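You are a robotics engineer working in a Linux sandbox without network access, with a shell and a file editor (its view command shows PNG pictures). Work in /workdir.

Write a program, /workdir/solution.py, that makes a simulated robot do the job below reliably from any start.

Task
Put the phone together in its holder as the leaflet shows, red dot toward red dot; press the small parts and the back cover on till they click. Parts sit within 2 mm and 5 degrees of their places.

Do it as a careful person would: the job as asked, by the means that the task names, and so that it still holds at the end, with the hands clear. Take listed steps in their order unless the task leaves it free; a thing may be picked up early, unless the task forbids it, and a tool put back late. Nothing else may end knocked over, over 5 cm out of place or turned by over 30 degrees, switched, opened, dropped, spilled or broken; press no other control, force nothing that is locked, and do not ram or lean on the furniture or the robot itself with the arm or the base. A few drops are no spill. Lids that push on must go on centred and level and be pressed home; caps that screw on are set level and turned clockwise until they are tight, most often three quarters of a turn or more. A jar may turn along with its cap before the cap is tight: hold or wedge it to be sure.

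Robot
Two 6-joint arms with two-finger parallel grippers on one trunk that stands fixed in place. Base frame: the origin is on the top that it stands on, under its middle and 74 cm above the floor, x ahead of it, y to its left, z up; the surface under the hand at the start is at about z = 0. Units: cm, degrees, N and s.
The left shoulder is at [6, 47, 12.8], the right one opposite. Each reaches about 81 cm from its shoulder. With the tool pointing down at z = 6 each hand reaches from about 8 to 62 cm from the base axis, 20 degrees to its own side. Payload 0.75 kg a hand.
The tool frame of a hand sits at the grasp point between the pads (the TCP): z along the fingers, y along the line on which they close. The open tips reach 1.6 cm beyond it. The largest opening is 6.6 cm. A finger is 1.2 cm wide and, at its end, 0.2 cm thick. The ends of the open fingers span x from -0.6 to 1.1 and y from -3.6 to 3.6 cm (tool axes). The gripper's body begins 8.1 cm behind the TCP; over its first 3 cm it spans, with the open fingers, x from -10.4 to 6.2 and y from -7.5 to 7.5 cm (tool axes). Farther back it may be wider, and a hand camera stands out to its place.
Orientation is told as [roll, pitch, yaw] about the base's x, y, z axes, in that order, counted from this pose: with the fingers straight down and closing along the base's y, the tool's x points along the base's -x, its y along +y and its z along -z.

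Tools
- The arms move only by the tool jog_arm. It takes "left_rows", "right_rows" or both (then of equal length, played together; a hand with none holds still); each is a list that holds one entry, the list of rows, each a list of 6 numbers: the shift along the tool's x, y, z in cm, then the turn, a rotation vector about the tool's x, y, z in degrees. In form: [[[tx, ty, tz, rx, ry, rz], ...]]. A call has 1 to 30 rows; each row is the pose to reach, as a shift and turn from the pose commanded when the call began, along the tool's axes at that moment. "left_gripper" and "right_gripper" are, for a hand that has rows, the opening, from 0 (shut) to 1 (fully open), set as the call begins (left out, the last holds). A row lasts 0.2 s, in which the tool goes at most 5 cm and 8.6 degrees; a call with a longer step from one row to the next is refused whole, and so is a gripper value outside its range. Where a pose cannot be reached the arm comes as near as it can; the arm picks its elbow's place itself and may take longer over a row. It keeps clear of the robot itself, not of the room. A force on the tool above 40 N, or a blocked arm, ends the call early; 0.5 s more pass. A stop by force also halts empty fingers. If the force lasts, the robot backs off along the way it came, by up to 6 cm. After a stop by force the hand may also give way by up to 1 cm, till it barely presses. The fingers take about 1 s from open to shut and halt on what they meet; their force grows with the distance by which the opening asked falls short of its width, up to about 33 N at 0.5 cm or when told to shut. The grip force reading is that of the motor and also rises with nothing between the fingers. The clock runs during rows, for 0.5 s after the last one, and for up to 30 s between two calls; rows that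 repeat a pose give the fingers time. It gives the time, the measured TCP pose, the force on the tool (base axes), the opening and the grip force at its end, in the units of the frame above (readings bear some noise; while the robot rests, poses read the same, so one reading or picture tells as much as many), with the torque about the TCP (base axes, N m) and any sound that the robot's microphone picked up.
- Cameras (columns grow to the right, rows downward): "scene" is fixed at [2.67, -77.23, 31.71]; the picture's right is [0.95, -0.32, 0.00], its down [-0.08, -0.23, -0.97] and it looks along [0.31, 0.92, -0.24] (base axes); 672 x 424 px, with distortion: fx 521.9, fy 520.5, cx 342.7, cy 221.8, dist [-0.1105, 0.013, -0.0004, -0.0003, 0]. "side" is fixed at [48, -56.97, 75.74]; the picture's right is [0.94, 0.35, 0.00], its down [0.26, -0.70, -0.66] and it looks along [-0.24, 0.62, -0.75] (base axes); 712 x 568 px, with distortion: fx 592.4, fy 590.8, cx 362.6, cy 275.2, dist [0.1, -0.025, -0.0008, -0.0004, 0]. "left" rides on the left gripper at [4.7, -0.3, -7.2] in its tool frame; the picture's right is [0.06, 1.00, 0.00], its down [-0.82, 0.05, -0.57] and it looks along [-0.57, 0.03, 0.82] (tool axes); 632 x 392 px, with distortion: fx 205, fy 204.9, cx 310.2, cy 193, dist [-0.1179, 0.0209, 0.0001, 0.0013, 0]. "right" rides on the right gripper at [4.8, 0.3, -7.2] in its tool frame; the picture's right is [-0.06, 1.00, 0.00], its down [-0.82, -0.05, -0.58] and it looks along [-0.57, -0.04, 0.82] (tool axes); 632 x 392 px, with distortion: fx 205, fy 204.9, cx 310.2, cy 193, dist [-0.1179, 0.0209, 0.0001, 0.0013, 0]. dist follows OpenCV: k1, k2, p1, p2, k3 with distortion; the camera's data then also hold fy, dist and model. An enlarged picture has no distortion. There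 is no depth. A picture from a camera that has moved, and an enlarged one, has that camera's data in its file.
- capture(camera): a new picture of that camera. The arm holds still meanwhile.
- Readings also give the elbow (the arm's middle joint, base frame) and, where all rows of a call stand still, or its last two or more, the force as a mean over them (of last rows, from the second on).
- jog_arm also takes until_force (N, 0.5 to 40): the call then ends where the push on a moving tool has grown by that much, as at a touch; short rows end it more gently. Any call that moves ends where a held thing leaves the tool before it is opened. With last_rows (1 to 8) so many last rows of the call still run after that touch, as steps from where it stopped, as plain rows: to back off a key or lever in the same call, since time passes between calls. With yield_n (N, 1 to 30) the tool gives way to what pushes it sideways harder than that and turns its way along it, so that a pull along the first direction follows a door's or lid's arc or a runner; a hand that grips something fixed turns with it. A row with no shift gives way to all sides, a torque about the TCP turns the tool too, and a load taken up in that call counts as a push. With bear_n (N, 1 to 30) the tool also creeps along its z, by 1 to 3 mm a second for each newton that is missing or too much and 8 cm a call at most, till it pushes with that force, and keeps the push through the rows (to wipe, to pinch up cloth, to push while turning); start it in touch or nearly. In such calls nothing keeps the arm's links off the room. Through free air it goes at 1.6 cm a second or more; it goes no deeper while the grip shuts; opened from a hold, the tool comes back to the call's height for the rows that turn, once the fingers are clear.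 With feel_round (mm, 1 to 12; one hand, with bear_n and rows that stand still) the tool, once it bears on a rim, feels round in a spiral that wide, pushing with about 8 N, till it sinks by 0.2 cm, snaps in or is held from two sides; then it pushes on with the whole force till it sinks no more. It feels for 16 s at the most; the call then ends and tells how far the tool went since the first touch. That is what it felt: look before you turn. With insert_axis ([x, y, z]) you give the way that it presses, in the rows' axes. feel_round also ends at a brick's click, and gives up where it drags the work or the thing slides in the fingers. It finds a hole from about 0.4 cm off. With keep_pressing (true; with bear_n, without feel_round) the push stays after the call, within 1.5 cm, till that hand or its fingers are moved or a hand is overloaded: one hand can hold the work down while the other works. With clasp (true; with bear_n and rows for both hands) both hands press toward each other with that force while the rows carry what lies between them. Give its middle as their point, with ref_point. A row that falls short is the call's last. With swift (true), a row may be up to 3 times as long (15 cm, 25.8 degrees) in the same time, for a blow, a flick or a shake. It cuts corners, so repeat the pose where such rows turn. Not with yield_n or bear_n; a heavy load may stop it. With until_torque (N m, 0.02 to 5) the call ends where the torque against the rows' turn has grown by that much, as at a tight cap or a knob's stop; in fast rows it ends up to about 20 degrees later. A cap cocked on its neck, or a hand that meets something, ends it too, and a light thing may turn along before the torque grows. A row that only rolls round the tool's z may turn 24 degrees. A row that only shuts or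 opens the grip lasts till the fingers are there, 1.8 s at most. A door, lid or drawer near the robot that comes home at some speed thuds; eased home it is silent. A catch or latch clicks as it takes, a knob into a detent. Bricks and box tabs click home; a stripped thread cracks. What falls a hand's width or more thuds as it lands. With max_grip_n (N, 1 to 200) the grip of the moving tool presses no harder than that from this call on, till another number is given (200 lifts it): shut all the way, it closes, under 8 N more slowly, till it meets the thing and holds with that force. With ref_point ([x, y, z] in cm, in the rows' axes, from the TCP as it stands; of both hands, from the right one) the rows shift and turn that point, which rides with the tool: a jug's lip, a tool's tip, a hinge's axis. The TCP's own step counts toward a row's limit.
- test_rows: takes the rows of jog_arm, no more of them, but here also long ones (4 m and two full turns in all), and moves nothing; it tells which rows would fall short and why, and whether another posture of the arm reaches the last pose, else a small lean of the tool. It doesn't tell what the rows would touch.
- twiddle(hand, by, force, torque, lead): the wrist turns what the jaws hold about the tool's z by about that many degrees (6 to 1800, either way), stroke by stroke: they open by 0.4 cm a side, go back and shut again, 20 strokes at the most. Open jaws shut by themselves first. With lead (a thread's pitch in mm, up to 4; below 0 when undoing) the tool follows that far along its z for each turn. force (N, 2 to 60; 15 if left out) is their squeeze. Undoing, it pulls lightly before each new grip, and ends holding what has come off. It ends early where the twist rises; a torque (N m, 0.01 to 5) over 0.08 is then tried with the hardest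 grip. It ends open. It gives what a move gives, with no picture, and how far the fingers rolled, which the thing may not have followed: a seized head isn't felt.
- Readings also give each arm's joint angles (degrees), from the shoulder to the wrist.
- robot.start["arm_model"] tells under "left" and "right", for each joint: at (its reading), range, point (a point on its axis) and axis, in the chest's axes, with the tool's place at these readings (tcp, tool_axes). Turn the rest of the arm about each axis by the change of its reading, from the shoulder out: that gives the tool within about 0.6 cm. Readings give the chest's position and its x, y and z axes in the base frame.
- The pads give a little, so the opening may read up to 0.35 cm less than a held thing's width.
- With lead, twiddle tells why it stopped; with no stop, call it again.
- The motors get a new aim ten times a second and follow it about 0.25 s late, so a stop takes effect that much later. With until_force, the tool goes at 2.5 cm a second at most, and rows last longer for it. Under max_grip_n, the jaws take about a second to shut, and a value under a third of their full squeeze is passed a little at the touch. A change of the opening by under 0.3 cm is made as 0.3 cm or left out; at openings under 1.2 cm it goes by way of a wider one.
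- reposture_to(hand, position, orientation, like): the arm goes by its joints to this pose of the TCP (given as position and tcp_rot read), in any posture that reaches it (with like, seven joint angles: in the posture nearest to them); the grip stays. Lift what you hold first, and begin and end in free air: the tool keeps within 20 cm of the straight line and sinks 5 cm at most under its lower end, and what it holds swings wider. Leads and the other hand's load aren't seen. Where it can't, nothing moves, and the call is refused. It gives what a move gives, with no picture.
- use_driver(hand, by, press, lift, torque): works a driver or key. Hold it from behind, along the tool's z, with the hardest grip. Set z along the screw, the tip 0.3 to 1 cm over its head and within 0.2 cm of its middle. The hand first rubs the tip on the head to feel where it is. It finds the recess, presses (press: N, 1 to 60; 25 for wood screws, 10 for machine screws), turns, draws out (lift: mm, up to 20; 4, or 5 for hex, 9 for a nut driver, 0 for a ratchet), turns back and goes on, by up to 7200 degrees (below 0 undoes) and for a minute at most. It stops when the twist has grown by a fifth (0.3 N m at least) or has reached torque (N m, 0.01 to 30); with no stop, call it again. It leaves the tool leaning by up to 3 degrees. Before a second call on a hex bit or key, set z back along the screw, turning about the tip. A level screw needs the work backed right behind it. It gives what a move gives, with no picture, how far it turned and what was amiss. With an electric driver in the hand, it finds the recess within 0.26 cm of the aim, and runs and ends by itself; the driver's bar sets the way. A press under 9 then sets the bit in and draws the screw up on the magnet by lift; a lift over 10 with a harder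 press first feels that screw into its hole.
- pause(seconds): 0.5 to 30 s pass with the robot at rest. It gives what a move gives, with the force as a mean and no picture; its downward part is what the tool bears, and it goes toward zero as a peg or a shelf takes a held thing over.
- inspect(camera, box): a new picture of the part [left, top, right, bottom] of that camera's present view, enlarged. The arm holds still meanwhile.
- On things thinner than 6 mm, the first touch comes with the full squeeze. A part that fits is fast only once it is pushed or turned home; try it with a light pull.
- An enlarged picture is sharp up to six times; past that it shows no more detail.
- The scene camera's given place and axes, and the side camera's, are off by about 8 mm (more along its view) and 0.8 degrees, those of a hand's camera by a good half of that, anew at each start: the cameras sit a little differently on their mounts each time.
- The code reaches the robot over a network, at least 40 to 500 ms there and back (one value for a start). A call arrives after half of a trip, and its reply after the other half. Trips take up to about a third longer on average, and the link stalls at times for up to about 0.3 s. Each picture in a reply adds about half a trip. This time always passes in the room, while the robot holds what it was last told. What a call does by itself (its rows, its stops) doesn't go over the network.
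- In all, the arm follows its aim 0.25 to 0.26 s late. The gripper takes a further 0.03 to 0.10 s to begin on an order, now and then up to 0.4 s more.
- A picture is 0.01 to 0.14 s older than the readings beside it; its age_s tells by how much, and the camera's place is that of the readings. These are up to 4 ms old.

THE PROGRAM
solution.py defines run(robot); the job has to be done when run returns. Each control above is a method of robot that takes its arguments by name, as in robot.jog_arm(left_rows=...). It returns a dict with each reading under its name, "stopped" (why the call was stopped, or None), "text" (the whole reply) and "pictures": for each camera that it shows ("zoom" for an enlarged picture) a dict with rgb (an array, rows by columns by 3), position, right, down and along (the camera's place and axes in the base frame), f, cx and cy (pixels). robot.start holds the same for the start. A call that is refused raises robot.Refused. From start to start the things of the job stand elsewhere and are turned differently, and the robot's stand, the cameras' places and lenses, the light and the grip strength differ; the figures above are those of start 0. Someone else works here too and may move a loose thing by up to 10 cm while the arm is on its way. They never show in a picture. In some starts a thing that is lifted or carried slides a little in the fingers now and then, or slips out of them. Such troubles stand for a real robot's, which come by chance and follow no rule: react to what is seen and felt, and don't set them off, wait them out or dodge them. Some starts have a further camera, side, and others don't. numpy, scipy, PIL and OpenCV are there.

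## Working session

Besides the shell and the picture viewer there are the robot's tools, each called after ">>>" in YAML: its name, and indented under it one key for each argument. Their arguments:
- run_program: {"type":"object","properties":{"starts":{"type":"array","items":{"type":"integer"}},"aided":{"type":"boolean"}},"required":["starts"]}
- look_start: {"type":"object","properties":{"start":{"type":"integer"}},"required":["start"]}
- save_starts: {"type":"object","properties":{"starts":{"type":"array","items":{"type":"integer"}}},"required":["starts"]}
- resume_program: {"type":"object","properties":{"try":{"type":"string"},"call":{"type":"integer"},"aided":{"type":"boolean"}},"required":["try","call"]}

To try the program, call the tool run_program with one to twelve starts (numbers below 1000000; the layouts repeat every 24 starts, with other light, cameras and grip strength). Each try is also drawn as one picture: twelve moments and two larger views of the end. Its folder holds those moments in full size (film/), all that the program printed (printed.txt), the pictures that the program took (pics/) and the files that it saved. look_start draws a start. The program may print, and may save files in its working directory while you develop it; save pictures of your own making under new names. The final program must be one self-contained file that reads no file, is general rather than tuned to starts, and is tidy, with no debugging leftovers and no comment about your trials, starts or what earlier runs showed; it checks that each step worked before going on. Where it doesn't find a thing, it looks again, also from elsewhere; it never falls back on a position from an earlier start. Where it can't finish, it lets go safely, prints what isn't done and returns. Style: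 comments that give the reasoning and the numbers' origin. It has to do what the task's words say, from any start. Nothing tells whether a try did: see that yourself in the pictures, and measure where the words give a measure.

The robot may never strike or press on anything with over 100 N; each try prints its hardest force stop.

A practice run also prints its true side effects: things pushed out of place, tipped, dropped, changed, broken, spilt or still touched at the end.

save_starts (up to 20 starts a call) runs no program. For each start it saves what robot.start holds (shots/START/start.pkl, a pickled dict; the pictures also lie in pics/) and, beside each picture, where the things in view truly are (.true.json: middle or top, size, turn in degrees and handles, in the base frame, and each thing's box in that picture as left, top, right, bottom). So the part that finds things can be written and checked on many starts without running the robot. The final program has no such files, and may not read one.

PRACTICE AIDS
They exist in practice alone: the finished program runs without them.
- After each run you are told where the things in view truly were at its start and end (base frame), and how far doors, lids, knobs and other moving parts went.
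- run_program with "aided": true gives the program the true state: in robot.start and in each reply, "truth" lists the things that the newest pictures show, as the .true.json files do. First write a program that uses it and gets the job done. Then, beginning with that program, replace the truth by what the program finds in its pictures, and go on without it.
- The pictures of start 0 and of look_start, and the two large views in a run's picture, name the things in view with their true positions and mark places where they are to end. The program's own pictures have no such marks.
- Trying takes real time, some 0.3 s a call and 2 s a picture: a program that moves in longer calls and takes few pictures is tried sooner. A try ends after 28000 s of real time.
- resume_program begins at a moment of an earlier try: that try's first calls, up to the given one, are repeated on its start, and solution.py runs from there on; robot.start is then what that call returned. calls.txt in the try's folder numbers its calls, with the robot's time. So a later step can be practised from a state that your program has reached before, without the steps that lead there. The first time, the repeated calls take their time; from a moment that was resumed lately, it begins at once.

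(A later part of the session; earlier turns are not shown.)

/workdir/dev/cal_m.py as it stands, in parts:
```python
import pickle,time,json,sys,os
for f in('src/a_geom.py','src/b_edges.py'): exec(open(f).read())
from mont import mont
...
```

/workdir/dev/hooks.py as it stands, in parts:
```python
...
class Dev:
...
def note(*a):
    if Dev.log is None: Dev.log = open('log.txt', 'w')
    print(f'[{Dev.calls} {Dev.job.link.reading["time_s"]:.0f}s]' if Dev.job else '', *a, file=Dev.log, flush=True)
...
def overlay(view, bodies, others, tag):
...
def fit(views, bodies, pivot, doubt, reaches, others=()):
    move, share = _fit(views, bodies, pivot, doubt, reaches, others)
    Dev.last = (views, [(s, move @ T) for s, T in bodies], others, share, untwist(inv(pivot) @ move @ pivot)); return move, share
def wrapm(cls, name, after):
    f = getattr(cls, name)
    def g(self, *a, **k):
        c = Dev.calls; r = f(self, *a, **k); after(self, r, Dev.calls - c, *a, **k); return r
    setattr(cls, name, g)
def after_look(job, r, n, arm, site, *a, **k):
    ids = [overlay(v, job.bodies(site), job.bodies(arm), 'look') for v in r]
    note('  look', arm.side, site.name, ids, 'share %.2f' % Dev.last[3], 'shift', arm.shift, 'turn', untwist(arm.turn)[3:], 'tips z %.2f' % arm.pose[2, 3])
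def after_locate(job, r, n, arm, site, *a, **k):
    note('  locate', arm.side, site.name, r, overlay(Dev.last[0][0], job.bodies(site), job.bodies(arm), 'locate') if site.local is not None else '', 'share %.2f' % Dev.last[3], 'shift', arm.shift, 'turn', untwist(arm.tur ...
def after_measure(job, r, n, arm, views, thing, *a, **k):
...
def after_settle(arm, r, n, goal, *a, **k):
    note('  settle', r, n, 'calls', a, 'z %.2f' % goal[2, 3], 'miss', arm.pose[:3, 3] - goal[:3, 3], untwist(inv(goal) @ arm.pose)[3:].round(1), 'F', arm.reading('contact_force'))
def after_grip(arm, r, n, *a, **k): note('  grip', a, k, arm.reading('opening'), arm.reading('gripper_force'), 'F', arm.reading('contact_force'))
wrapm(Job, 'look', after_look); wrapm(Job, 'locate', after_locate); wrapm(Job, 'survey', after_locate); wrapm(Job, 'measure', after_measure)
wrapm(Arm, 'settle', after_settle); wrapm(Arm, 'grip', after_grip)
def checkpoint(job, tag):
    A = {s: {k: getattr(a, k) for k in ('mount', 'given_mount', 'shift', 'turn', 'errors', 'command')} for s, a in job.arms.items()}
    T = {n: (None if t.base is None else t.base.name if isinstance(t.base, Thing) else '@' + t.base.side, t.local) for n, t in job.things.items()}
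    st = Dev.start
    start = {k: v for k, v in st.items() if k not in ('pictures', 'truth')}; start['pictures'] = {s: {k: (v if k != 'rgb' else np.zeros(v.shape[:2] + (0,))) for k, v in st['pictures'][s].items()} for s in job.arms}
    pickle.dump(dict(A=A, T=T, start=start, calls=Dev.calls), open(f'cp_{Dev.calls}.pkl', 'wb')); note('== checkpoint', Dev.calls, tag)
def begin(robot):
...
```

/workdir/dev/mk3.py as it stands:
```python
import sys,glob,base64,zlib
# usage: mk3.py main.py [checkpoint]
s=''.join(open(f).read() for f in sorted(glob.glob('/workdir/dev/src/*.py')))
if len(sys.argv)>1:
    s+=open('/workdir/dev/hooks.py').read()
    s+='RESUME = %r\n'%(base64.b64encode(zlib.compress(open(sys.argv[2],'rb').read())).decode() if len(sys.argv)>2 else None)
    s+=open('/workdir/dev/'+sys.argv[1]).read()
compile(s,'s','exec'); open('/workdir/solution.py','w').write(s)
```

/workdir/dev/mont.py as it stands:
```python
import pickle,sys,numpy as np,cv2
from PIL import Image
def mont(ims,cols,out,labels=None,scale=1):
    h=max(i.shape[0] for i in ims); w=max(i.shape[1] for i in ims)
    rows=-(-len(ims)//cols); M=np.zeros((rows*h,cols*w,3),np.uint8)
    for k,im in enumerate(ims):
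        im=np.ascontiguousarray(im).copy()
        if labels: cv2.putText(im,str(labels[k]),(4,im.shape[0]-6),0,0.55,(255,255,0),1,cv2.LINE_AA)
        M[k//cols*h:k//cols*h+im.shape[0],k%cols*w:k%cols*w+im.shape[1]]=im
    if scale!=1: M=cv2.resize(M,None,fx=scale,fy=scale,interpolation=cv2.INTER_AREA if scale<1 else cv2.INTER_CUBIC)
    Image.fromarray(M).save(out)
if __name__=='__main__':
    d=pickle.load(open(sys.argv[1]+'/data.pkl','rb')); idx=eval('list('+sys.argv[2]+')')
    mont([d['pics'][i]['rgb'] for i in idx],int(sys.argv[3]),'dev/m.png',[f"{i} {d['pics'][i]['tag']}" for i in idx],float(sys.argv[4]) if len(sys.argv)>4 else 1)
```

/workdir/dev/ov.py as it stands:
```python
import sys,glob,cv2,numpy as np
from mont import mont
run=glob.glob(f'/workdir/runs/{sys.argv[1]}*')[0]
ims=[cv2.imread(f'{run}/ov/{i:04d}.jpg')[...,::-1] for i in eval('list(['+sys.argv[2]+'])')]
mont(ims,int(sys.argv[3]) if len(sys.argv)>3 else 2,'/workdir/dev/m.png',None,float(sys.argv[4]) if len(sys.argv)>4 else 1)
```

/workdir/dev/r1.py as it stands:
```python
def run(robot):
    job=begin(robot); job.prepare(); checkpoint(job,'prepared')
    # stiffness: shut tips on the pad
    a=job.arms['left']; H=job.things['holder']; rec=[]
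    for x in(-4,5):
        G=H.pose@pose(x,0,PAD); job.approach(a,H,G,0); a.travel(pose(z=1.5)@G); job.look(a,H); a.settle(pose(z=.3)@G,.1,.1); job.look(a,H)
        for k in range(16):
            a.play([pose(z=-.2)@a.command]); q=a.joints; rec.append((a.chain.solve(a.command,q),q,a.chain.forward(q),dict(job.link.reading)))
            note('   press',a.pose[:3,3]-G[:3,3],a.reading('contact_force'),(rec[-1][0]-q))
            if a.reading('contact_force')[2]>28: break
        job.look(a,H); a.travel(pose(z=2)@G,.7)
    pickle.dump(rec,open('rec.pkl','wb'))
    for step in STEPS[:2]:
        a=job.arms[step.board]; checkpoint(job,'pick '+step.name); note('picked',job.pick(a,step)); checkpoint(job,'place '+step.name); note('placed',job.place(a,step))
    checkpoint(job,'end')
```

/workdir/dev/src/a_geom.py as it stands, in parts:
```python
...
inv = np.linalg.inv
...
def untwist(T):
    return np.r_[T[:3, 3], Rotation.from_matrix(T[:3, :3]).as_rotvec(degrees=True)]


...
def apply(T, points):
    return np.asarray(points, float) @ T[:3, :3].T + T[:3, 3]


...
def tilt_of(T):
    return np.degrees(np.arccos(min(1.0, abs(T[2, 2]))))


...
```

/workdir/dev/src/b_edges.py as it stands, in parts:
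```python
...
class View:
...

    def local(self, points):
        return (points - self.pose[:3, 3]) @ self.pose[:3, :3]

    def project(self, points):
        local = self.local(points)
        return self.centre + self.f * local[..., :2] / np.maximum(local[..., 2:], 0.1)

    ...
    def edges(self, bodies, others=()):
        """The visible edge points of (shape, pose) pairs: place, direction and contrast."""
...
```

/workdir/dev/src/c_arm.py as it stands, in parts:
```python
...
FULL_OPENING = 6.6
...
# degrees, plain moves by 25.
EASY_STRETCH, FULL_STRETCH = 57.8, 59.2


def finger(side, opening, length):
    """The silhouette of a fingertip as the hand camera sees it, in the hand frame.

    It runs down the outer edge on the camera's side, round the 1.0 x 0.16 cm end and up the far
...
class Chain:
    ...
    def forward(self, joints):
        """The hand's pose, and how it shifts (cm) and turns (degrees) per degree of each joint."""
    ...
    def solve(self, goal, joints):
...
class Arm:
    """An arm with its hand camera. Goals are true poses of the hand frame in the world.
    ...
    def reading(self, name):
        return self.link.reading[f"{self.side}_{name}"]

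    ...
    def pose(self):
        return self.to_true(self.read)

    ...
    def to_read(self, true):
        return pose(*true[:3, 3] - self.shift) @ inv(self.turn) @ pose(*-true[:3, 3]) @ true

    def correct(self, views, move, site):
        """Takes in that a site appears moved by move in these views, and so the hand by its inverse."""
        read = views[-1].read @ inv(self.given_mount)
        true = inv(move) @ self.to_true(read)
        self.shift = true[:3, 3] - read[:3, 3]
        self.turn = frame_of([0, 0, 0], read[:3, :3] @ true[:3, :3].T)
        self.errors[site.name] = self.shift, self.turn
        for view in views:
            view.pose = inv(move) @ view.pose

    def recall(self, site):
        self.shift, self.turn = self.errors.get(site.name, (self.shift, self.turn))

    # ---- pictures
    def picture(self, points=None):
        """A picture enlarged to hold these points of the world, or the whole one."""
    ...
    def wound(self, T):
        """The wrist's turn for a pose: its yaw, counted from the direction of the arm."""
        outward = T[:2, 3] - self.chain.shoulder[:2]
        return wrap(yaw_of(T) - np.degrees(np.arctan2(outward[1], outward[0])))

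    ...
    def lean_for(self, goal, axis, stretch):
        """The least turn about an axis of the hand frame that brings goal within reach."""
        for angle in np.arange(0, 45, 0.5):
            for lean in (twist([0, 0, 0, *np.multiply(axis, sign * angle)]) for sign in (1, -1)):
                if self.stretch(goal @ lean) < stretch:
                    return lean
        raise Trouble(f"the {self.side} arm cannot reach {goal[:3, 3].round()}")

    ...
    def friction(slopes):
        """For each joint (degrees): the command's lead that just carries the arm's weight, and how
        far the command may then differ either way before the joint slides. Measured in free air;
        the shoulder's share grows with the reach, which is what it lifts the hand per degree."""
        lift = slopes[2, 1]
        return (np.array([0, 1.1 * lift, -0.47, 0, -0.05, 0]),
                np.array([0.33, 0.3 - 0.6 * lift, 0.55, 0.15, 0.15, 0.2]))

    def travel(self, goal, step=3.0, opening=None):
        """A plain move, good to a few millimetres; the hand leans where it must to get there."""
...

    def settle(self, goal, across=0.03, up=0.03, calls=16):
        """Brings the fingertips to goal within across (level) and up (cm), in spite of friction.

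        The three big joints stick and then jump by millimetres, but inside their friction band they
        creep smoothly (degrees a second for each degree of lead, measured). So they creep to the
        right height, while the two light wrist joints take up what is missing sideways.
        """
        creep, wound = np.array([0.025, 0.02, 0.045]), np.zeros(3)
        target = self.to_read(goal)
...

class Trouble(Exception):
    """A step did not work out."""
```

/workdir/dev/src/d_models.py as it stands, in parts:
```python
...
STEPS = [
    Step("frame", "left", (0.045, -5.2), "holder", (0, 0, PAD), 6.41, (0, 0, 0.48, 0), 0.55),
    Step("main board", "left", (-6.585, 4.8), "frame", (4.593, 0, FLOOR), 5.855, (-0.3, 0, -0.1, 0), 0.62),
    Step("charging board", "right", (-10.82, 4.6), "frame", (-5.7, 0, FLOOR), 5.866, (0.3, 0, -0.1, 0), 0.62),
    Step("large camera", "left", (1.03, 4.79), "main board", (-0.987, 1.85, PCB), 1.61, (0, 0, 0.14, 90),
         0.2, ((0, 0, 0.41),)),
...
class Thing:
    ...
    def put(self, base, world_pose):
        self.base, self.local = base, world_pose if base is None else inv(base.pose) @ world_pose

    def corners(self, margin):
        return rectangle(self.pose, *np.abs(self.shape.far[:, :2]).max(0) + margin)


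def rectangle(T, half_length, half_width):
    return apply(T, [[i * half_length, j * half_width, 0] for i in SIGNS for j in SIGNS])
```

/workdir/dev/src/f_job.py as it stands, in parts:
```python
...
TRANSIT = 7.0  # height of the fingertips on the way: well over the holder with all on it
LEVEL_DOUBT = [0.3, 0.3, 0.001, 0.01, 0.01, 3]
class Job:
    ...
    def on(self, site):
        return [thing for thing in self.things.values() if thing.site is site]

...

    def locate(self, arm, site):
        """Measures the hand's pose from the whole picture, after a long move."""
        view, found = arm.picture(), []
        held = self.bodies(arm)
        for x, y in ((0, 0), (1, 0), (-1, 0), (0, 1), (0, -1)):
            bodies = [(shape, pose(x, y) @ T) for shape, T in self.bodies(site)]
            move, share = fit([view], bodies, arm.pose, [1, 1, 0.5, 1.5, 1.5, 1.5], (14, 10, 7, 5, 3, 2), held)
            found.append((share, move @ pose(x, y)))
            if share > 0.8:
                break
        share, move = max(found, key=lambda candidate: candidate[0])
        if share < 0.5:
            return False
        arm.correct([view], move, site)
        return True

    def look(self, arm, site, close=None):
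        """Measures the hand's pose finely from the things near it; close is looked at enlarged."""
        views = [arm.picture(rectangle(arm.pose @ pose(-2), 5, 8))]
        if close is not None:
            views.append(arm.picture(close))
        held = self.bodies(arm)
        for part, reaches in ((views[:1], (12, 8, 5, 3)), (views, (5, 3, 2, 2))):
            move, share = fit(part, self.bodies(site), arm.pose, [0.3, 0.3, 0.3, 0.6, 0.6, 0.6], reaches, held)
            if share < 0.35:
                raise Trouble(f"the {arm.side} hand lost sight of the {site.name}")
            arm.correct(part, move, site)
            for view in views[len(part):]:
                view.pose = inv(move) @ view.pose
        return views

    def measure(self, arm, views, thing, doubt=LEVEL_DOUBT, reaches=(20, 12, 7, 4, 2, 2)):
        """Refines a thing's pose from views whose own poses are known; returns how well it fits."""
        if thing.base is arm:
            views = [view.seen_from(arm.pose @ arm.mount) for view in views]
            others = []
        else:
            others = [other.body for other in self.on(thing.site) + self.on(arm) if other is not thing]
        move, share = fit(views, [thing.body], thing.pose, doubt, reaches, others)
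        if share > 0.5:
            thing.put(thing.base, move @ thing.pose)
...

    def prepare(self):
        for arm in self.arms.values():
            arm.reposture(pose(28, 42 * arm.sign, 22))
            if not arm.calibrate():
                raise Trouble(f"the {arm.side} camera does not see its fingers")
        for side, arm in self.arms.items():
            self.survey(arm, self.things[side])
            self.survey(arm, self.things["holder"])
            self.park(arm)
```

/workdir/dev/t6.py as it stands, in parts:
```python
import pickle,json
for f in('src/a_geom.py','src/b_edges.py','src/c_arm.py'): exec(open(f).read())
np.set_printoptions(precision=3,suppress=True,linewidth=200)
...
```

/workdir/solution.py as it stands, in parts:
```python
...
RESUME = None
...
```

View /workdir/dev/m.png

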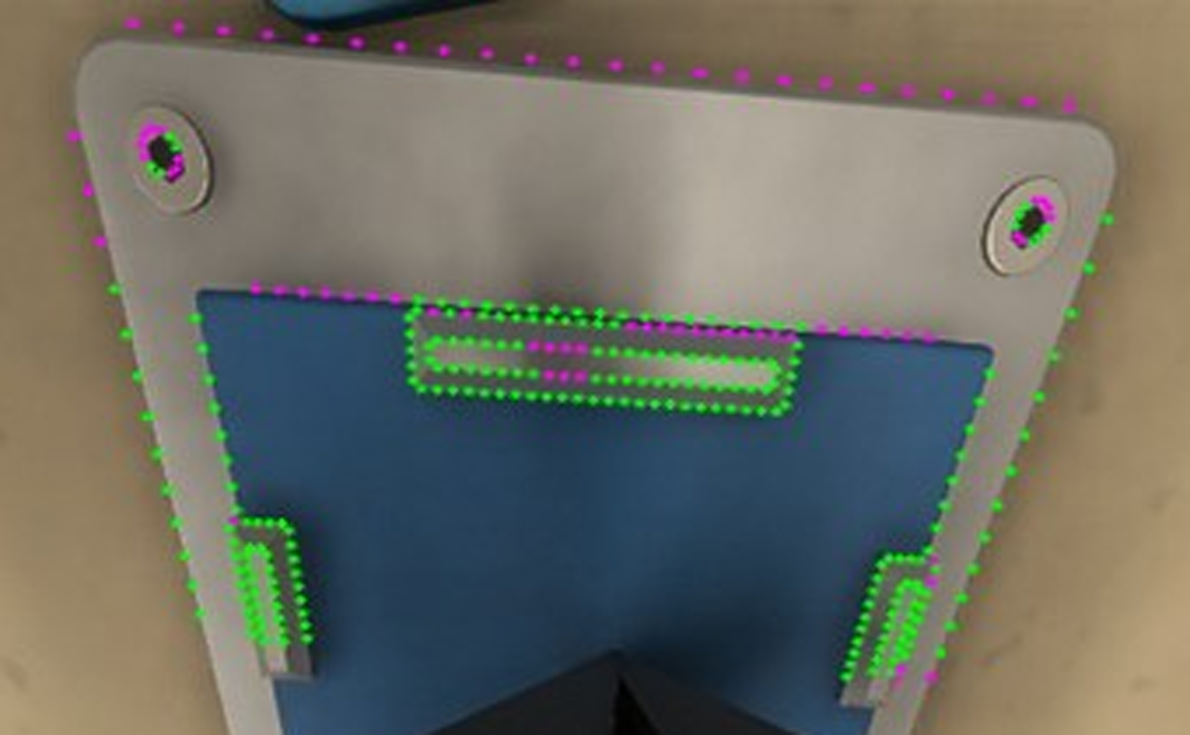

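```bash
cd /workdir/dev; python3 - <<'E'
s=open('src/b_edges.py').read()
s=s.replace('''    def local(self, points):''','''    def without(self, bodies):
        """This view with the outlines of these (shape, pose) pairs masked."""
        view, cover = copy.copy(self), np.zeros_like(self.masked)
        for shape, T in bodies:
            pixels = self.project(apply(T, np.vstack([shape.near, shape.far, shape.far * [1, 1, 0]])))
            cv2.fillConvexPoly(cover, cv2.convexHull(np.clip(pixels, -9999, 9999).astype(np.int32)), 1)
        view.masked = self.masked | cv2.dilate(cover, np.ones((7, 7), np.uint8))
        return view

    def local(self, points):''')
open('src/b_edges.py','w').write(s)

s=open('src/c_arm.py').read()
a=s.index('    def settle('); b=s.index('class Trouble')
s=s[:a]+'''    def miss(self, goal):
        """The shift and turn that the fingertips lack to goal, in the base's axes."""
        target, read = self.to_read(goal), self.read
        return np.r_[target[:3, 3] - read[:3, 3], untwist(target @ inv(read))[3:]]

    def settle(self, goal, across, up, turn=0.6, near=False):
        """Brings the fingertips to goal within across (level) and up (cm) and turn (yaw, degrees).

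        The three big joints stick and then jump by millimetres, but inside their friction band they
        creep smoothly. So they creep to the right height, while the light wrist joints take up what
        is missing sideways. Near things the arm only creeps; it then stops at a touch, with about
        4 N. Returns whether it got there.
        """
        weights = 1 / np.array([0.01, 0.01, 0.01, 0.4, 0.4, 0.05])
        bias, stalls = np.zeros(3), 0
        for _ in range(16 + int(25 * abs(self.miss(goal)[2]) * near)):
            joints, miss = self.joints, self.miss(goal)
            tilt = np.hypot(*miss[3:5])
            if np.hypot(*miss[:2]) < across and abs(miss[2]) < up and abs(miss[5]) < turn and (near or tilt < 0.8):
                return True
            if not near and (np.abs(miss[:3]).max() > 0.22 or tilt > 1.1):
                self.travel(goal, 0.4)
                continue
            slopes = self.chain.forward(joints)[1]
            sag, band = self.friction(slopes)
            speed = 0.65 * band[:3] * CREEP
            system = np.vstack([slopes * weights[:, None], np.eye(6)[:3] / (30 * speed[:, None])])
            big = np.linalg.lstsq(system, np.r_[miss * weights, 0, 0, 0], rcond=None)[0][:3]
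            needed = np.abs(big / speed)[1:].max() + 1e-9
            seconds = np.clip(needed, 1, 6.6)
            big[1:] *= min(1, seconds / needed)
            big[0] = np.clip(big[0], -speed[0] * seconds, speed[0] * seconds)
            level = slopes[[0, 1, 5]]
            now = np.linalg.solve(level[:, 3:], miss[[0, 1, 5]])
            later = np.linalg.solve(level[:, 3:], -level[:, :3] @ big)
            bias = np.clip(bias + 0.3 * np.clip(now, -0.2, 0.2), -0.3, 0.3)
            lead = sag + np.r_[big / (CREEP * seconds), 0.8 * now + 0.1 * np.tanh(now / 0.05) + bias]
            count, height = max(1, int(5 * (seconds - 0.6))), self.read[2, 3]
            self.play([self.chain.forward(joints + lead + s * np.r_[big, later])[0]
                       for s in np.arange(1, count + 1) / count])
            fall = -slopes[2] @ np.r_[big, now + later]
            stalls = (stalls + 1) * (fall > 0.025 and height - self.read[2, 3] < 0.25 * fall)
            if near and stalls == 2:
                break
        return False

    def push(self, forces):
        """Bears straight down with each force in turn (N) till something clicks, then lets off.

        A command that simply lay lower would push sideways half as hard, since the wrist is softer
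        than the shoulder. So each joint gets the lead that its own share of the load calls for.
        """
        joints, clicks = self.joints, self.link.clicks
        slopes = self.chain.forward(joints)[1]
        sag, band = self.friction(slopes)
        lead = -np.degrees(slopes[2]) / 100 / STIFFNESS
        for force in forces:
            rub = 0.7 * band * np.tanh(force * lead / 0.3)
            stopped = self.play([self.chain.forward(joints + sag + rub + force * lead)[0]] * 3)
            if stopped or self.link.clicks > clicks:
                break
        self.play([self.chain.forward(joints + sag + s * force * lead)[0] for s in (0.6, 0.3, 0)])
        return self.link.clicks > clicks


'''+s[b:]
s=s.replace('''EASY_STRETCH, FULL_STRETCH = 57.8, 59.2
''','''EASY_STRETCH, FULL_STRETCH = 57.8, 59.2
# Measured on the arms: how fast the big joints creep inside their friction band (degrees a second
# for each degree that the command leads), and how stiff all joints are (N m a degree).
CREEP = np.array([0.025, 0.02, 0.045])
STIFFNESS = np.array([4.4, 4.4, 4.4, 1.5, 1.5, 1.5])
''')
s=s.replace('''        self.errors[site.name] = self.shift, self.turn
''','''        self.errors.setdefault(site.name, []).append((true, self.shift, self.turn))
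''')
s=s.replace('''    def recall(self, site):
        self.shift, self.turn = self.errors.get(site.name, (self.shift, self.turn))
''','''    def recall(self, site, goal):
        """Takes up the error that was measured nearest to goal; a degree of lean counts as 2 mm."""
        def distance(sample):
            return np.linalg.norm(sample[0][:3, 3] - goal[:3, 3]) + 11 * np.linalg.norm(sample[0][:3, 2] - goal[:3, 2])

        if site.name in self.errors:
            _, self.shift, self.turn = min(self.errors[site.name][::-1], key=distance)
''')
open('src/c_arm.py','w').write(s)

s=open('src/f_job.py').read()
a=s.index('    def locate(');b=s.index('    def prepare(')
s=s[:a]+'''    def locate(self, arm, site):
        """Measures the hand's pose from the whole picture, after a long move."""
        view, found = arm.picture().without(self.bodies(arm)), []
        for x, y in ((0, 0), (1, 0), (-1, 0), (0, 1), (0, -1)):
            bodies = [(shape, pose(x, y) @ T) for shape, T in self.bodies(site)]
            move, share = fit([view], bodies, arm.pose, [1, 1, 0.5, 1.5, 1.5, 1.5], (14, 10, 7, 5, 3, 2))
            found.append((share, move @ pose(x, y)))
            if share > 0.8:
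                break
        share, move = max(found, key=lambda candidate: candidate[0])
        if share < 0.5:
            return False
        arm.correct([view], move, site)
        return True

    def look(self, arm, site, close=None, doubt=0.3):
        """Measures the hand's pose finely from the things near it; close is looked at enlarged."""
        views = [arm.picture(rectangle(arm.pose @ pose(-2), 5, 8))]
        if close is not None and np.ptp(close, axis=0).max() < 11:
            views.append(arm.picture(close))
        for part in self.on(arm):
            self.measure(arm, views, part, [0.1, 0.05, 0.03, 0.5, 1, 0.5], (8, 5, 3, 2))
        views = [view.without(self.bodies(arm)) for view in views]
        for some, reaches in ((views[:1], np.array([40, 27, 17, 10]) * doubt), (views, (5, 3, 2, 2))):
            move, share = fit(some, self.bodies(site), arm.pose, doubt * np.array([1, 1, 1, 2, 2, 2]),
                              np.maximum(reaches, 2))
            if share < 0.35:
                raise Trouble(f"the {arm.side} hand lost sight of the {site.name}")
            arm.correct(some, move, site)
            for view in views[len(some):]:
                view.pose = inv(move) @ view.pose
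        return views

    def measure(self, arm, views, thing, doubt=LEVEL_DOUBT, reaches=(20, 12, 7, 4, 2, 2)):
        """Refines a thing's pose from views whose own poses are known; returns how well it fits."""
        others = [other.body for other in self.on(thing.site) if other is not thing]
        move, share = fit(views, [thing.body], thing.pose, doubt, reaches, others)
        if share > 0.5:
            thing.put(thing.base, move @ thing.pose)
        return share

    # ---- moving

    def rise(self, arm):
        if arm.pose[2, 3] < TRANSIT - 1:
            arm.travel(pose(z=TRANSIT - arm.pose[2, 3]) @ arm.pose, 1.5)

    def park(self, arm):
        self.rise(arm)
        arm.travel(pose(28, 42 * arm.sign, 22), 4)

    def approach(self, arm, site, goal, opening=None):
        """Brings the hand over goal at the height for transit."""
        for other in self.arms.values():
            if other is not arm and other.pose[1, 3] * other.sign < 38:
                self.park(other)
        self.rise(arm)
        over = pose(z=TRANSIT - goal[2, 3]) @ goal
        arm.recall(site, over)
        arm.travel(over, opening=opening)

    def grip_for(self, arm, step):
        """The hand's pose in the part's frame, leaning as far as its seat calls for."""
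        seat = self.things[step.seat].pose @ pose(*step.place)
        x, y, z, yaw = step.grip
        arm.recall(self.things["holder"], seat)
        grip = min((pose(x, y, z, yaw + flip) for flip in (0, 180)), key=lambda G: abs(arm.wound(seat @ G)))
        lean = arm.lean_for(pose(z=1) @ seat @ grip, [0, 1, 0], EASY_STRETCH)
        # The finger's lowest corner is what must not touch, so that is what keeps the height.
        low = -np.sign(lean[2, 0]) * 0.5
        return (grip @ pose(0.3 * low * min(1, tilt_of(lean) / 10))
                @ pose(low * (1 - lean[0, 0]), 0, abs(low * lean[2, 0])) @ lean)

    def rehearse(self, arm, step):
        """Measures the arm's error at the place of a part that will hide the holder."""
        holder = self.things["holder"]
        goal = pose(z=0.8) @ self.things[step.seat].pose @ pose(*step.place) @ self.grip_for(arm, step)
        self.approach(arm, holder, goal, FULL_OPENING)
        if not self.locate(arm, holder):
            raise Trouble("holder lost")
        arm.travel(goal, 1.0)
        self.look(arm, holder)

    def pick(self, arm, step):
        part = self.things[step.name]
        site, grip = part.site, self.grip_for(arm, step)
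        opening = min(FULL_OPENING, step.width + 1.2)
        self.approach(arm, site, part.pose @ grip, opening)
        if not self.locate(arm, site):
            raise Trouble("board lost")
        arm.travel(pose(z=1.8) @ part.pose @ grip, 1.5)
        share = self.measure(arm, self.look(arm, site, part.corners(0.5)), part)
        if share < 0.5:
            raise Trouble("part lost")
        top = part.shape.far[:, 2].max() - step.grip[2]
        tight = opening - step.width < 0.5
        arm.settle(pose(z=top + 0.5) @ part.pose @ grip, 0.1, 0.12)
        self.look(arm, site, part.corners(0.5), 0.15)
        if tight:
            arm.settle(pose(z=top + 0.22) @ part.pose @ grip, 0.03, 0.05, near=True)
            self.look(arm, site, part.corners(0.5), 0.1)
        arm.settle(part.pose @ grip, 0.06, 0.04, near=tight)
        self.look(arm, site, part.corners(0.5), 0.1)
        arm.settle(part.pose @ grip, 0.08, 0.035, near=True)
        arm.grip(0, max_grip_n=15)
        views = self.look(arm, site, part.corners(0.5), 0.1)
        self.measure(arm, views, part, [0.2, 0.2, 0.02, 0.5, 0.5, 2])
        part.put(arm, part.pose)
        arm.travel(pose(z=2.5) @ arm.pose, 0.7)
        return self.measure(arm, [arm.picture(part.corners(0.5))], part, [0.1, 0.05, 0.05, 1, 2, 1])

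    def place(self, arm, step):
        part, seat, holder = self.things[step.name], self.things[step.seat], self.things["holder"]

        def hand_for(height):
            return seat.pose @ pose(*step.place) @ pose(z=height) @ inv(part.local)

        half = np.abs(part.shape.far[:, :2]).max()
        large = half > 5
        self.approach(arm, holder, hand_for(0))
        tips = apply(inv(part.local), [[x, y, 0] for x in (-0.5, 0.5) for y in (-step.width / 2, step.width / 2)])
        release = max(0.03, step.ledge - tips[:, 2].min())
        if large:
            arm.recall(holder, hand_for(release))
        else:
            if not self.locate(arm, holder):
                raise Trouble("holder lost")
            arm.travel(hand_for(release + 1.7), 1.5)
            self.look(arm, holder, part.corners(1.0))
        turn = np.degrees(0.025 / half)
        arm.travel(hand_for(release + 1.0), 1.0)
        arm.settle(hand_for(release + 0.6), 0.1, 0.12)
        self.look(arm, holder, part.corners(1.0), 0.12)
        arm.settle(hand_for(release + 0.25), 0.03, 0.05, turn, near=True)
        self.look(arm, holder, part.corners(1.0), 0.08)
        arm.settle(hand_for(release), 0.02, 0.03, turn, near=True)
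        self.look(arm, holder, part.corners(1.0), 0.08)
        arm.settle(hand_for(release), 0.025, 0.04, turn, near=True)
        arm.grip(min(FULL_OPENING, step.width + 0.45))
        part.base, part.local = seat, pose(*step.place)
        self.look(arm, holder, part.corners(1.0), 0.08)
        start = arm.pose
        if step.width > 6:
            arm.settle(pose(z=part.shape.far[:, 2].max() - step.grip[2] + 0.15) @ start, 0.1, 0.08, near=True)
        arm.travel(pose(z=2.0) @ start, 0.7)
        arm.grip(FULL_OPENING)
        return self.measure(arm, self.look(arm, holder, part.corners(0.7)), part, [0.1, 0.1, 0.05, 2, 2, 2])

    def press(self, arm, step, spot):
        part, holder = self.things[step.name], self.things["holder"]
        goal = part.pose @ pose(*spot) @ self.grip_for(arm, step) @ pose(*-np.array(step.grip[:3]))
        if np.linalg.norm(arm.pose[:2, 3] - goal[:2, 3]) > 2:
            self.approach(arm, holder, goal, FULL_OPENING)
            self.locate(arm, holder)
        arm.travel(pose(z=1.2) @ goal, 1.0)
        self.look(arm, holder)
        arm.grip(0, max_grip_n=15)
        arm.settle(pose(z=0.45) @ goal, 0.1, 0.12)
        arm.settle(pose(z=-0.1) @ goal, 0.05, 0.03, near=True)
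        clicked = arm.push(np.arange(4, 34, 3))
        arm.travel(pose(z=2.0) @ goal, 0.7)
        arm.grip(FULL_OPENING)
        self.measure(arm, self.look(arm, holder, part.corners(0.7)), part, [0.1, 0.1, 0.05, 2, 2, 2])
        return clicked

'''+s[b:]
open('src/f_job.py','w').write(s)

s=open('hooks.py').read()
s=s.replace("ids = [overlay(v, job.bodies(site), job.bodies(arm), 'look') for v in r]","ids = [overlay(v, job.bodies(site), [], 'look') for v in r]")
s=s.replace("job.bodies(site), job.bodies(arm), 'locate')","job.bodies(site), [], 'locate')")
s=s.replace("'share %.2f' % Dev.last[3], 'shift', arm.shift, 'turn', untwist(arm.turn)[3:], 'tips","'share %.2f' % Dev.last[3], 'n', sum(len(v.edges(job.bodies(site))[0]) for v in r), 'shift', arm.shift, 'turn', untwist(arm.turn)[3:], 'tips")
s=s.replace("wrapm(Arm, 'settle', after_settle)","""_play = Arm.play
def play(self, commands, *a, **k):
    q0 = self.joints; r = _play(self, commands, *a, **k); q = self.joints
    Dev.raw.append((Dev.calls, self.side, sys._getframe(1).f_code.co_name, q0, self.chain.solve(commands[0], q), self.chain.solve(commands[-1], q), q, len(commands), self.link.reading['time_s'], self.chain.forward(q), self.reading('contact_force')))
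    if sys._getframe(1).f_code.co_name == 'push': note('     push', self.pose[:3, 3], self.reading('contact_force'))
    return r
Arm.play = play
wrapm(Arm, 'settle', after_settle)""")
s=s.replace("    pickle.dump(dict(A=A","    pickle.dump(Dev.raw, open('raw.pkl', 'wb'))\n    pickle.dump(dict(A=A")
s=s.replace("'calls', a, 'z","'calls', np.array(a), k, 'z")
open('hooks.py','w').write(s)
open('r1.py','w').write('''def run(robot):
    job=begin(robot)
    if RESUME is None: job.prepare()
    todo=[s for s in STEPS[:LAST] if getattr(job.things[s.name].site,'name','')!='holder']
    try:
      for step in todo:
        a=job.arms[step.board]
        if job.things[step.name].base is not a:
            checkpoint(job,'pick '+step.name)
            if step.width>6: job.rehearse(a,step)
            note('picked',job.pick(a,step))
        checkpoint(job,'place '+step.name); note('placed',job.place(a,step))
        for spot in step.presses: checkpoint(job,'press '+step.name); note('pressed',job.press(a,step,spot))
    finally: checkpoint(job,'end')
LAST=2
''')
E
python3 mk3.py r1.py
```

```text
(no output)
```

>>> run_program:
  starts: [0]

```text
start 0: the program ran to its end; ended at 513 s after 171 calls; force stops 0; side effects: none; picture: runs/029_start0/film.png
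truly, at the start (base frame, cm): phone frame middle [28.1, 29.3, 1.8], turned -79.0 degrees; main board middle [36.6, 37.7, 1.5], turned -79.0 degrees; charging board middle [33.8, -10.2, 1.6], turned -84.0 degrees; phone battery middle [25.6, -30.5, 1.6], turned -84.0 degrees; large camera middle [38.1, 30.3, 1.6], turned -79.0 degrees; small camera middle [39.1, 24.8, 1.6], turned -79.0 degrees; loudspeaker middle [32.0, -15.8, 1.6], turned -84.0 degrees; vibration motor middle [36.8, -15.3, 1.6], turned -84.0 degrees; board shield middle [37.8, -25.9, 1.4], turned -84.0 degrees; connector strip middle [33.0, -26.3, 1.3], turned -84.0 degrees; back cover middle [24.2, -16.8, 1.5], turned -84.0 degrees; blue parts board middle [30.3, -21.4, 0.7], turned -84.0 degrees; blue parts board middle [33.2, 30.4, 0.7], turned -79.0 degrees; leaflet middle [62.0, 4.0, 13.3], turned -87.0 degrees
truly, at the end (base frame, cm): phone frame middle [28.9, 8.5, 2.4], turned -90.0 degrees; main board middle [28.9, 3.9, 2.4], turned -90.0 degrees; charging board middle [33.8, -10.2, 1.6], turned -84.0 degrees; phone battery middle [25.6, -30.5, 1.6], turned -84.0 degrees; large camera middle [38.1, 30.3, 1.6], turned -79.0 degrees; small camera middle [39.1, 24.8, 1.6], turned -79.0 degrees; loudspeaker middle [32.0, -15.8, 1.6], turned -84.0 degrees; vibration motor middle [36.8, -15.3, 1.6], turned -84.0 degrees; board shield middle [37.8, -25.9, 1.4], turned -84.0 degrees; connector strip middle [33.0, -26.3, 1.3], turned -84.0 degrees; back cover middle [24.2, -16.8, 1.5], turned -84.0 degrees; blue parts board middle [30.3, -21.4, 0.7], turned -84.0 degrees; blue parts board middle [33.2, 30.4, 0.7], turned -79.0 degrees; leaflet middle [62.0, 4.0, 13.3], turned -87.0 degrees
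```

```bash
cd /workdir/runs/029*; tail -n +9 log.txt | cut -c1-200 | sed 's/  */ /g'
```

```text
[20 27s] == checkpoint 20 pick frame
[22 30s] locate left holder True 4 share 0.92 shift [-0.02 0.07 -0.44] turn [ 2.33 -3.55 -2.42]
[24 32s] look left holder [5] share 0.84 n 514 shift [-0.07 0.09 -0.43] turn [ 2.31 -3.31 -2.81] tips z 3.19
[27 37s] locate left left True 6 share 0.97 shift [-0.51 0.45 -0.17] turn [ 3.23 -2.28 -3.02]
[29 38s] look left left [7] share 0.99 n 823 shift [-0.59 0.4 -0.19] turn [ 3.06 -2.12 -3.39] tips z 3.66
[29 38s] measure frame in left 8 share 0.99 move [ 0. -0. 0. -0. 0. -0.05] local [ 0.05 -5.2 1.4 -0. 0. -0.05]
[30 40s] settle True 1 calls [0.1 0.12] {} z 2.68 miss [ 0.04 -0.05 -0.11] [-0.1 -0.2 -0.1] F [1.3, -0.1, 2.3]
[31 40s] look left left [9] share 0.98 n 714 shift [-0.62 0.35 -0.19] turn [ 3. -2.09 -3.54] tips z 2.56
[45 93s] settle True 14 calls [0.03 0.05] {'near': True} z 2.40 miss [0.02 0. 0. ] [0.1 0.1 0.1] F [0.5, -0.9, -1.5]
[46 93s] look left left [10] share 0.99 n 719 shift [-0.6 0.37 -0.2 ] turn [ 3.01 -2.08 -3.55] tips z 2.39
[52 128s] settle True 6 calls [0.06 0.04] {'near': True} z 1.88 miss [-0.04 0.04 0.03] [-0.1 0.1 0.1] F [-0.3, 0.2, -2.8]
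[53 128s] look left left [11] share 0.95 n 685 shift [-0.73 0.37 -0.21] turn [ 3.07 -2.56 -3.82] tips z 1.91
[57 155s] settle True 4 calls [0.08 0.04] {'near': True} z 1.88 miss [0.02 0.01 0.01] [ 0.3 -0. 0.2] F [-0.9, -0.9, -0.2]
[58 157s] grip (0,) {'max_grip_n': 15} 6.35 12.1 F [-1.1, 0.1, 0.2]
[59 157s] look left left [12] share 0.84 n 674 shift [-0.94 0.38 -0.2 ] turn [ 3.03 -2.68 -3.74] tips z 1.90
[59 157s] measure frame in left 13 share 0.99 move [ 0. -0. -0. 0.47 -0.06 0. ] local [ 0.05 -5.21 1.4 0.47 -0.06 -0.04]
[61 159s] measure frame in hand 14 share 0.99 move [-0.02 -0.02 0.04 0.09 -0.17 0.01] local [-0.01 -0.17 0.47 -0.27 0.05 0.04]
[61 159s] picked 0.9924242424242424
[61 159s] == checkpoint 61 place frame
[64 164s] settle True 0 calls [0.1 0.12] {} z 3.17 miss [-0.04 0. 0.12] [-0.1 0.3 -0.1] F [0.9, 0.3, 1.6]
[65 164s] measure frame in hand 15 share 0.99 move [-0.04 0.05 -0.04 0.12 -0.01 0.01] local [ 0.03 -0.22 0.51 -0.39 0.06 0.03]
[65 164s] look left holder [16] share 0.82 n 77 shift [-0.07 0.15 -0.42] turn [ 2.33 -3.25 -2.78] tips z 3.29
[76 210s] settle True 11 calls [0.03 0.05 0.2 ] {'near': True} z 2.85 miss [0.02 0.02 0. ] [-0. -0. -0.1] F [0.3, 2.2, -0.9]
[77 210s] measure frame in hand 17 share 0.96 move [ 0.02 -0.03 0. -0.04 -0.13 0.04] local [ 0.01 -0.2 0.51 -0.34 0.19 -0.01]
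[77 210s] look left holder [18] share 0.80 n 159 shift [-0.07 0.08 -0.43] turn [ 2.37 -3.25 -2.87] tips z 2.85
[91 283s] settle True 14 calls [0.02 0.03 0.2 ] {'near': True} z 2.60 miss [0. 0.01 0.01] [ 0. 0.1 -0.1] F [0.0, 1.5, -2.5]
[92 283s] measure frame in hand 19 share 0.98 move [-0.04 -0. -0. -0.01 0.12 0. ] local [ 0.05 -0.19 0.51 -0.34 0.07 -0.01]
[92 283s] look left holder [20] share 0.81 n 214 shift [-0.06 0.06 -0.4 ] turn [ 2.38 -3.26 -2.91] tips z 2.65
[101 310s] settle True 9 calls [0.03 0.04 0.2 ] {'near': True} z 2.61 miss [ 0. -0.02 0. ] [ 0. -0.1 0. ] F [-2.0, 2.2, 0.2]
[102 311s] grip (6.6,) {} 6.61 0.1 F [-0.4, 1.4, 0.9]
[103 311s] look left holder [21] share 0.88 n 893 shift [-0.07 0.11 -0.46] turn [ 2.41 -3.16 -2.89] tips z 2.51
[106 332s] settle True 3 calls [0.1 0.08] {'near': True} z 2.96 miss [ 0.01 0. -0.02] [-0. 0.1 -0.1] F [1.4, -1.9, -1.3]
[108 334s] grip (6.6,) {} 6.61 0.1 F [1.2, -1.1, -1.5]
[109 334s] look left holder [22] share 0.92 n 979 shift [-0.06 0.09 -0.46] turn [ 2.38 -3.23 -2.73] tips z 4.33
[109 334s] measure frame in holder 23 share 0.97 move [ 0. -0. 0.01 -0.05 -0.01 0.01] local [ 0. -0. 2.01 -0.05 -0.01 0.01]
[109 334s] placed 0.9658273381294964
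[109 334s] == checkpoint 109 pick main board
[112 339s] locate left left True 24 share 0.81 shift [-1.15 0.88 -0.07] turn [ 3.98 -1.13 -2.94]
[115 341s] look left left [25, 26] share 0.79 n 1293 shift [-1.2 0.82 -0.15] turn [ 3.63 -1.46 -3.27] tips z 3.05
[115 341s] measure main board in left 27 share 0.74 move [ 0. 0. -0. -0. 0. -0.] local [-6.58 4.8 1.4 -0. 0. -0. ]
[117 347s] settle True 2 calls [0.1 0.12] {} z 2.13 miss [ 0.02 -0.02 -0.01] [ 0.1 -0.3 0.1] F [-0.5, 0.2, 0.9]
[119 347s] look left left [28, 29] share 0.81 n 1287 shift [-1.19 0.8 -0.13] turn [ 3.58 -1.4 -3.39] tips z 2.14
[124 376s] settle True 5 calls [0.06 0.04] {'near': False} z 1.30 miss [-0.04 -0.04 0.02] [-0.3 -0.1 -0.1] F [0.2, -0.8, -0.3]
[126 376s] look left left [30, 31] share 0.78 n 1279 shift [-1.18 0.79 -0.13] turn [ 3.53 -1.3 -3.46] tips z 1.32
[126 376s] settle True 0 calls [0.08 0.04] {'near': True} z 1.30 miss [-0.03 -0.05 0.02] [-0.4 -0.1 -0.2] F [0.2, -0.8, -0.3]
[127 379s] grip (0,) {'max_grip_n': 15} 5.81 12.2 F [0.6, -0.1, -0.1]
[129 379s] look left left [32, 33] share 0.42 n 1215 shift [-1.12 0.77 -0.18] turn [ 3.23 -0.94 -3.59] tips z 1.26
[129 379s] measure main board in left 34 share 0.76 move [ 0.01 0.3 0.06 2.04 -0.2 -0.3 ] local [-6.57 5.1 1.46 2.04 -0.2 -0.3 ]
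[131 381s] measure main board in hand 35 share 0.64 move [ 0.02 0.03 -0. 0.09 0.08 0.06] local [-0.35 -0.2 -0.18 -2.59 0.1 0.04]
[131 381s] picked 0.6441048034934498
[131 381s] == checkpoint 131 place main board
[134 386s] locate left holder True 36 share 0.97 shift [ 0.1 0.06 -0.55] turn [ 2.45 -3.59 -2.16]
[137 388s] measure main board in hand 37 share 0.82 move [-0.09 0.01 -0.09 0.12 0.14 -0.02] local [-0.27 -0.21 -0.1 -2.71 -0.04 0.06]
[137 388s] look left holder [38, 39] share 0.95 n 498 shift [ 0.06 0.1 -0.53] turn [ 2.09 -3.42 -2.5 ] tips z 4.43
[142 411s] settle True 4 calls [0.1 0.12] {} z 3.65 miss [ 0.03 -0.02 0.01] [ 0.1 -0.2 -0.1] F [1.0, -0.2, 0.8]
[144 411s] measure main board in hand 40 share 0.81 move [ 0.06 -0.01 0.06 0.12 -0.1 -0.01] local [-0.32 -0.21 -0.16 -2.83 0.06 0.07]
[144 411s] look left holder [41, 42] share 0.94 n 563 shift [ 0.07 0.13 -0.55] turn [ 2.12 -3.44 -2.52] tips z 3.64
[152 457s] settle True 8 calls [0.03 0.05 0.49] {'near': True} z 3.25 miss [0. 0.02 0.01] [-0.1 0.2 -0.1] F [0.6, 0.4, -0.7]
[154 457s] measure main board in hand 43 share 0.80 move [-0.02 -0.03 0.04 0.07 -0.09 0.11] local [-0.3 -0.18 -0.2 -2.9 0.15 -0.04]
[154 457s] look left holder [44, 45] share 0.95 n 596 shift [ 0.08 0.11 -0.56] turn [ 2.07 -3.47 -2.55] tips z 3.25
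[158 480s] settle False 4 calls [0.02 0.03 0.49] {'near': True} z 2.96 miss [0.03 0.03 0.05] [0. 0. 0.] F [-1.7, 2.3, 3.8]
[160 480s] measure main board in hand 46 share 0.77 move [ 0.04 0.03 -0.03 -0.01 0.08 -0.06] local [-0.34 -0.21 -0.17 -2.88 0.06 0.02]
[160 480s] look left holder [47, 48] share 0.80 n 655 shift [ 0.03 0.15 -0.53] turn [ 1.81 -4.01 -2.34] tips z 3.03
[164 507s] settle False 4 calls [0.03 0.04 0.49] {'near': True} z 2.98 miss [0.02 0.02 0.08] [ 0.1 -0.1 0. ] F [-0.8, 0.9, 4.7]
[165 508s] grip (6.305000000000001,) {} 6.27 0.1 F [-1.6, 2.9, 2.2]
[167 508s] look left holder [49, 50] share 0.63 n 1841 shift [ 0.06 0.15 -0.57] turn [ 1.92 -3.81 -2.6 ] tips z 3.07
[169 512s] grip (6.6,) {} 6.57 0.2 F [0.6, -0.9, -1.6]
[171 512s] look left holder [51, 52] share 0.74 n 2004 shift [ 0.07 0.06 -0.61] turn [ 2.18 -3.27 -2.6 ] tips z 4.84
[171 512s] measure main board in frame 53 share 0.74 move [-0.01 0.01 0.06 -0.68 0.03 -0.26] local [ 4.58 0.01 0.26 -0.68 0.03 -0.26]
[171 512s] placed 0.7392241379310345
[171 512s] == checkpoint 171 end
```

```bash
cd /workdir/dev; python3 ov.py 029 "11,12,31,34,46,53" 2 1
```

```text
(no output)
```

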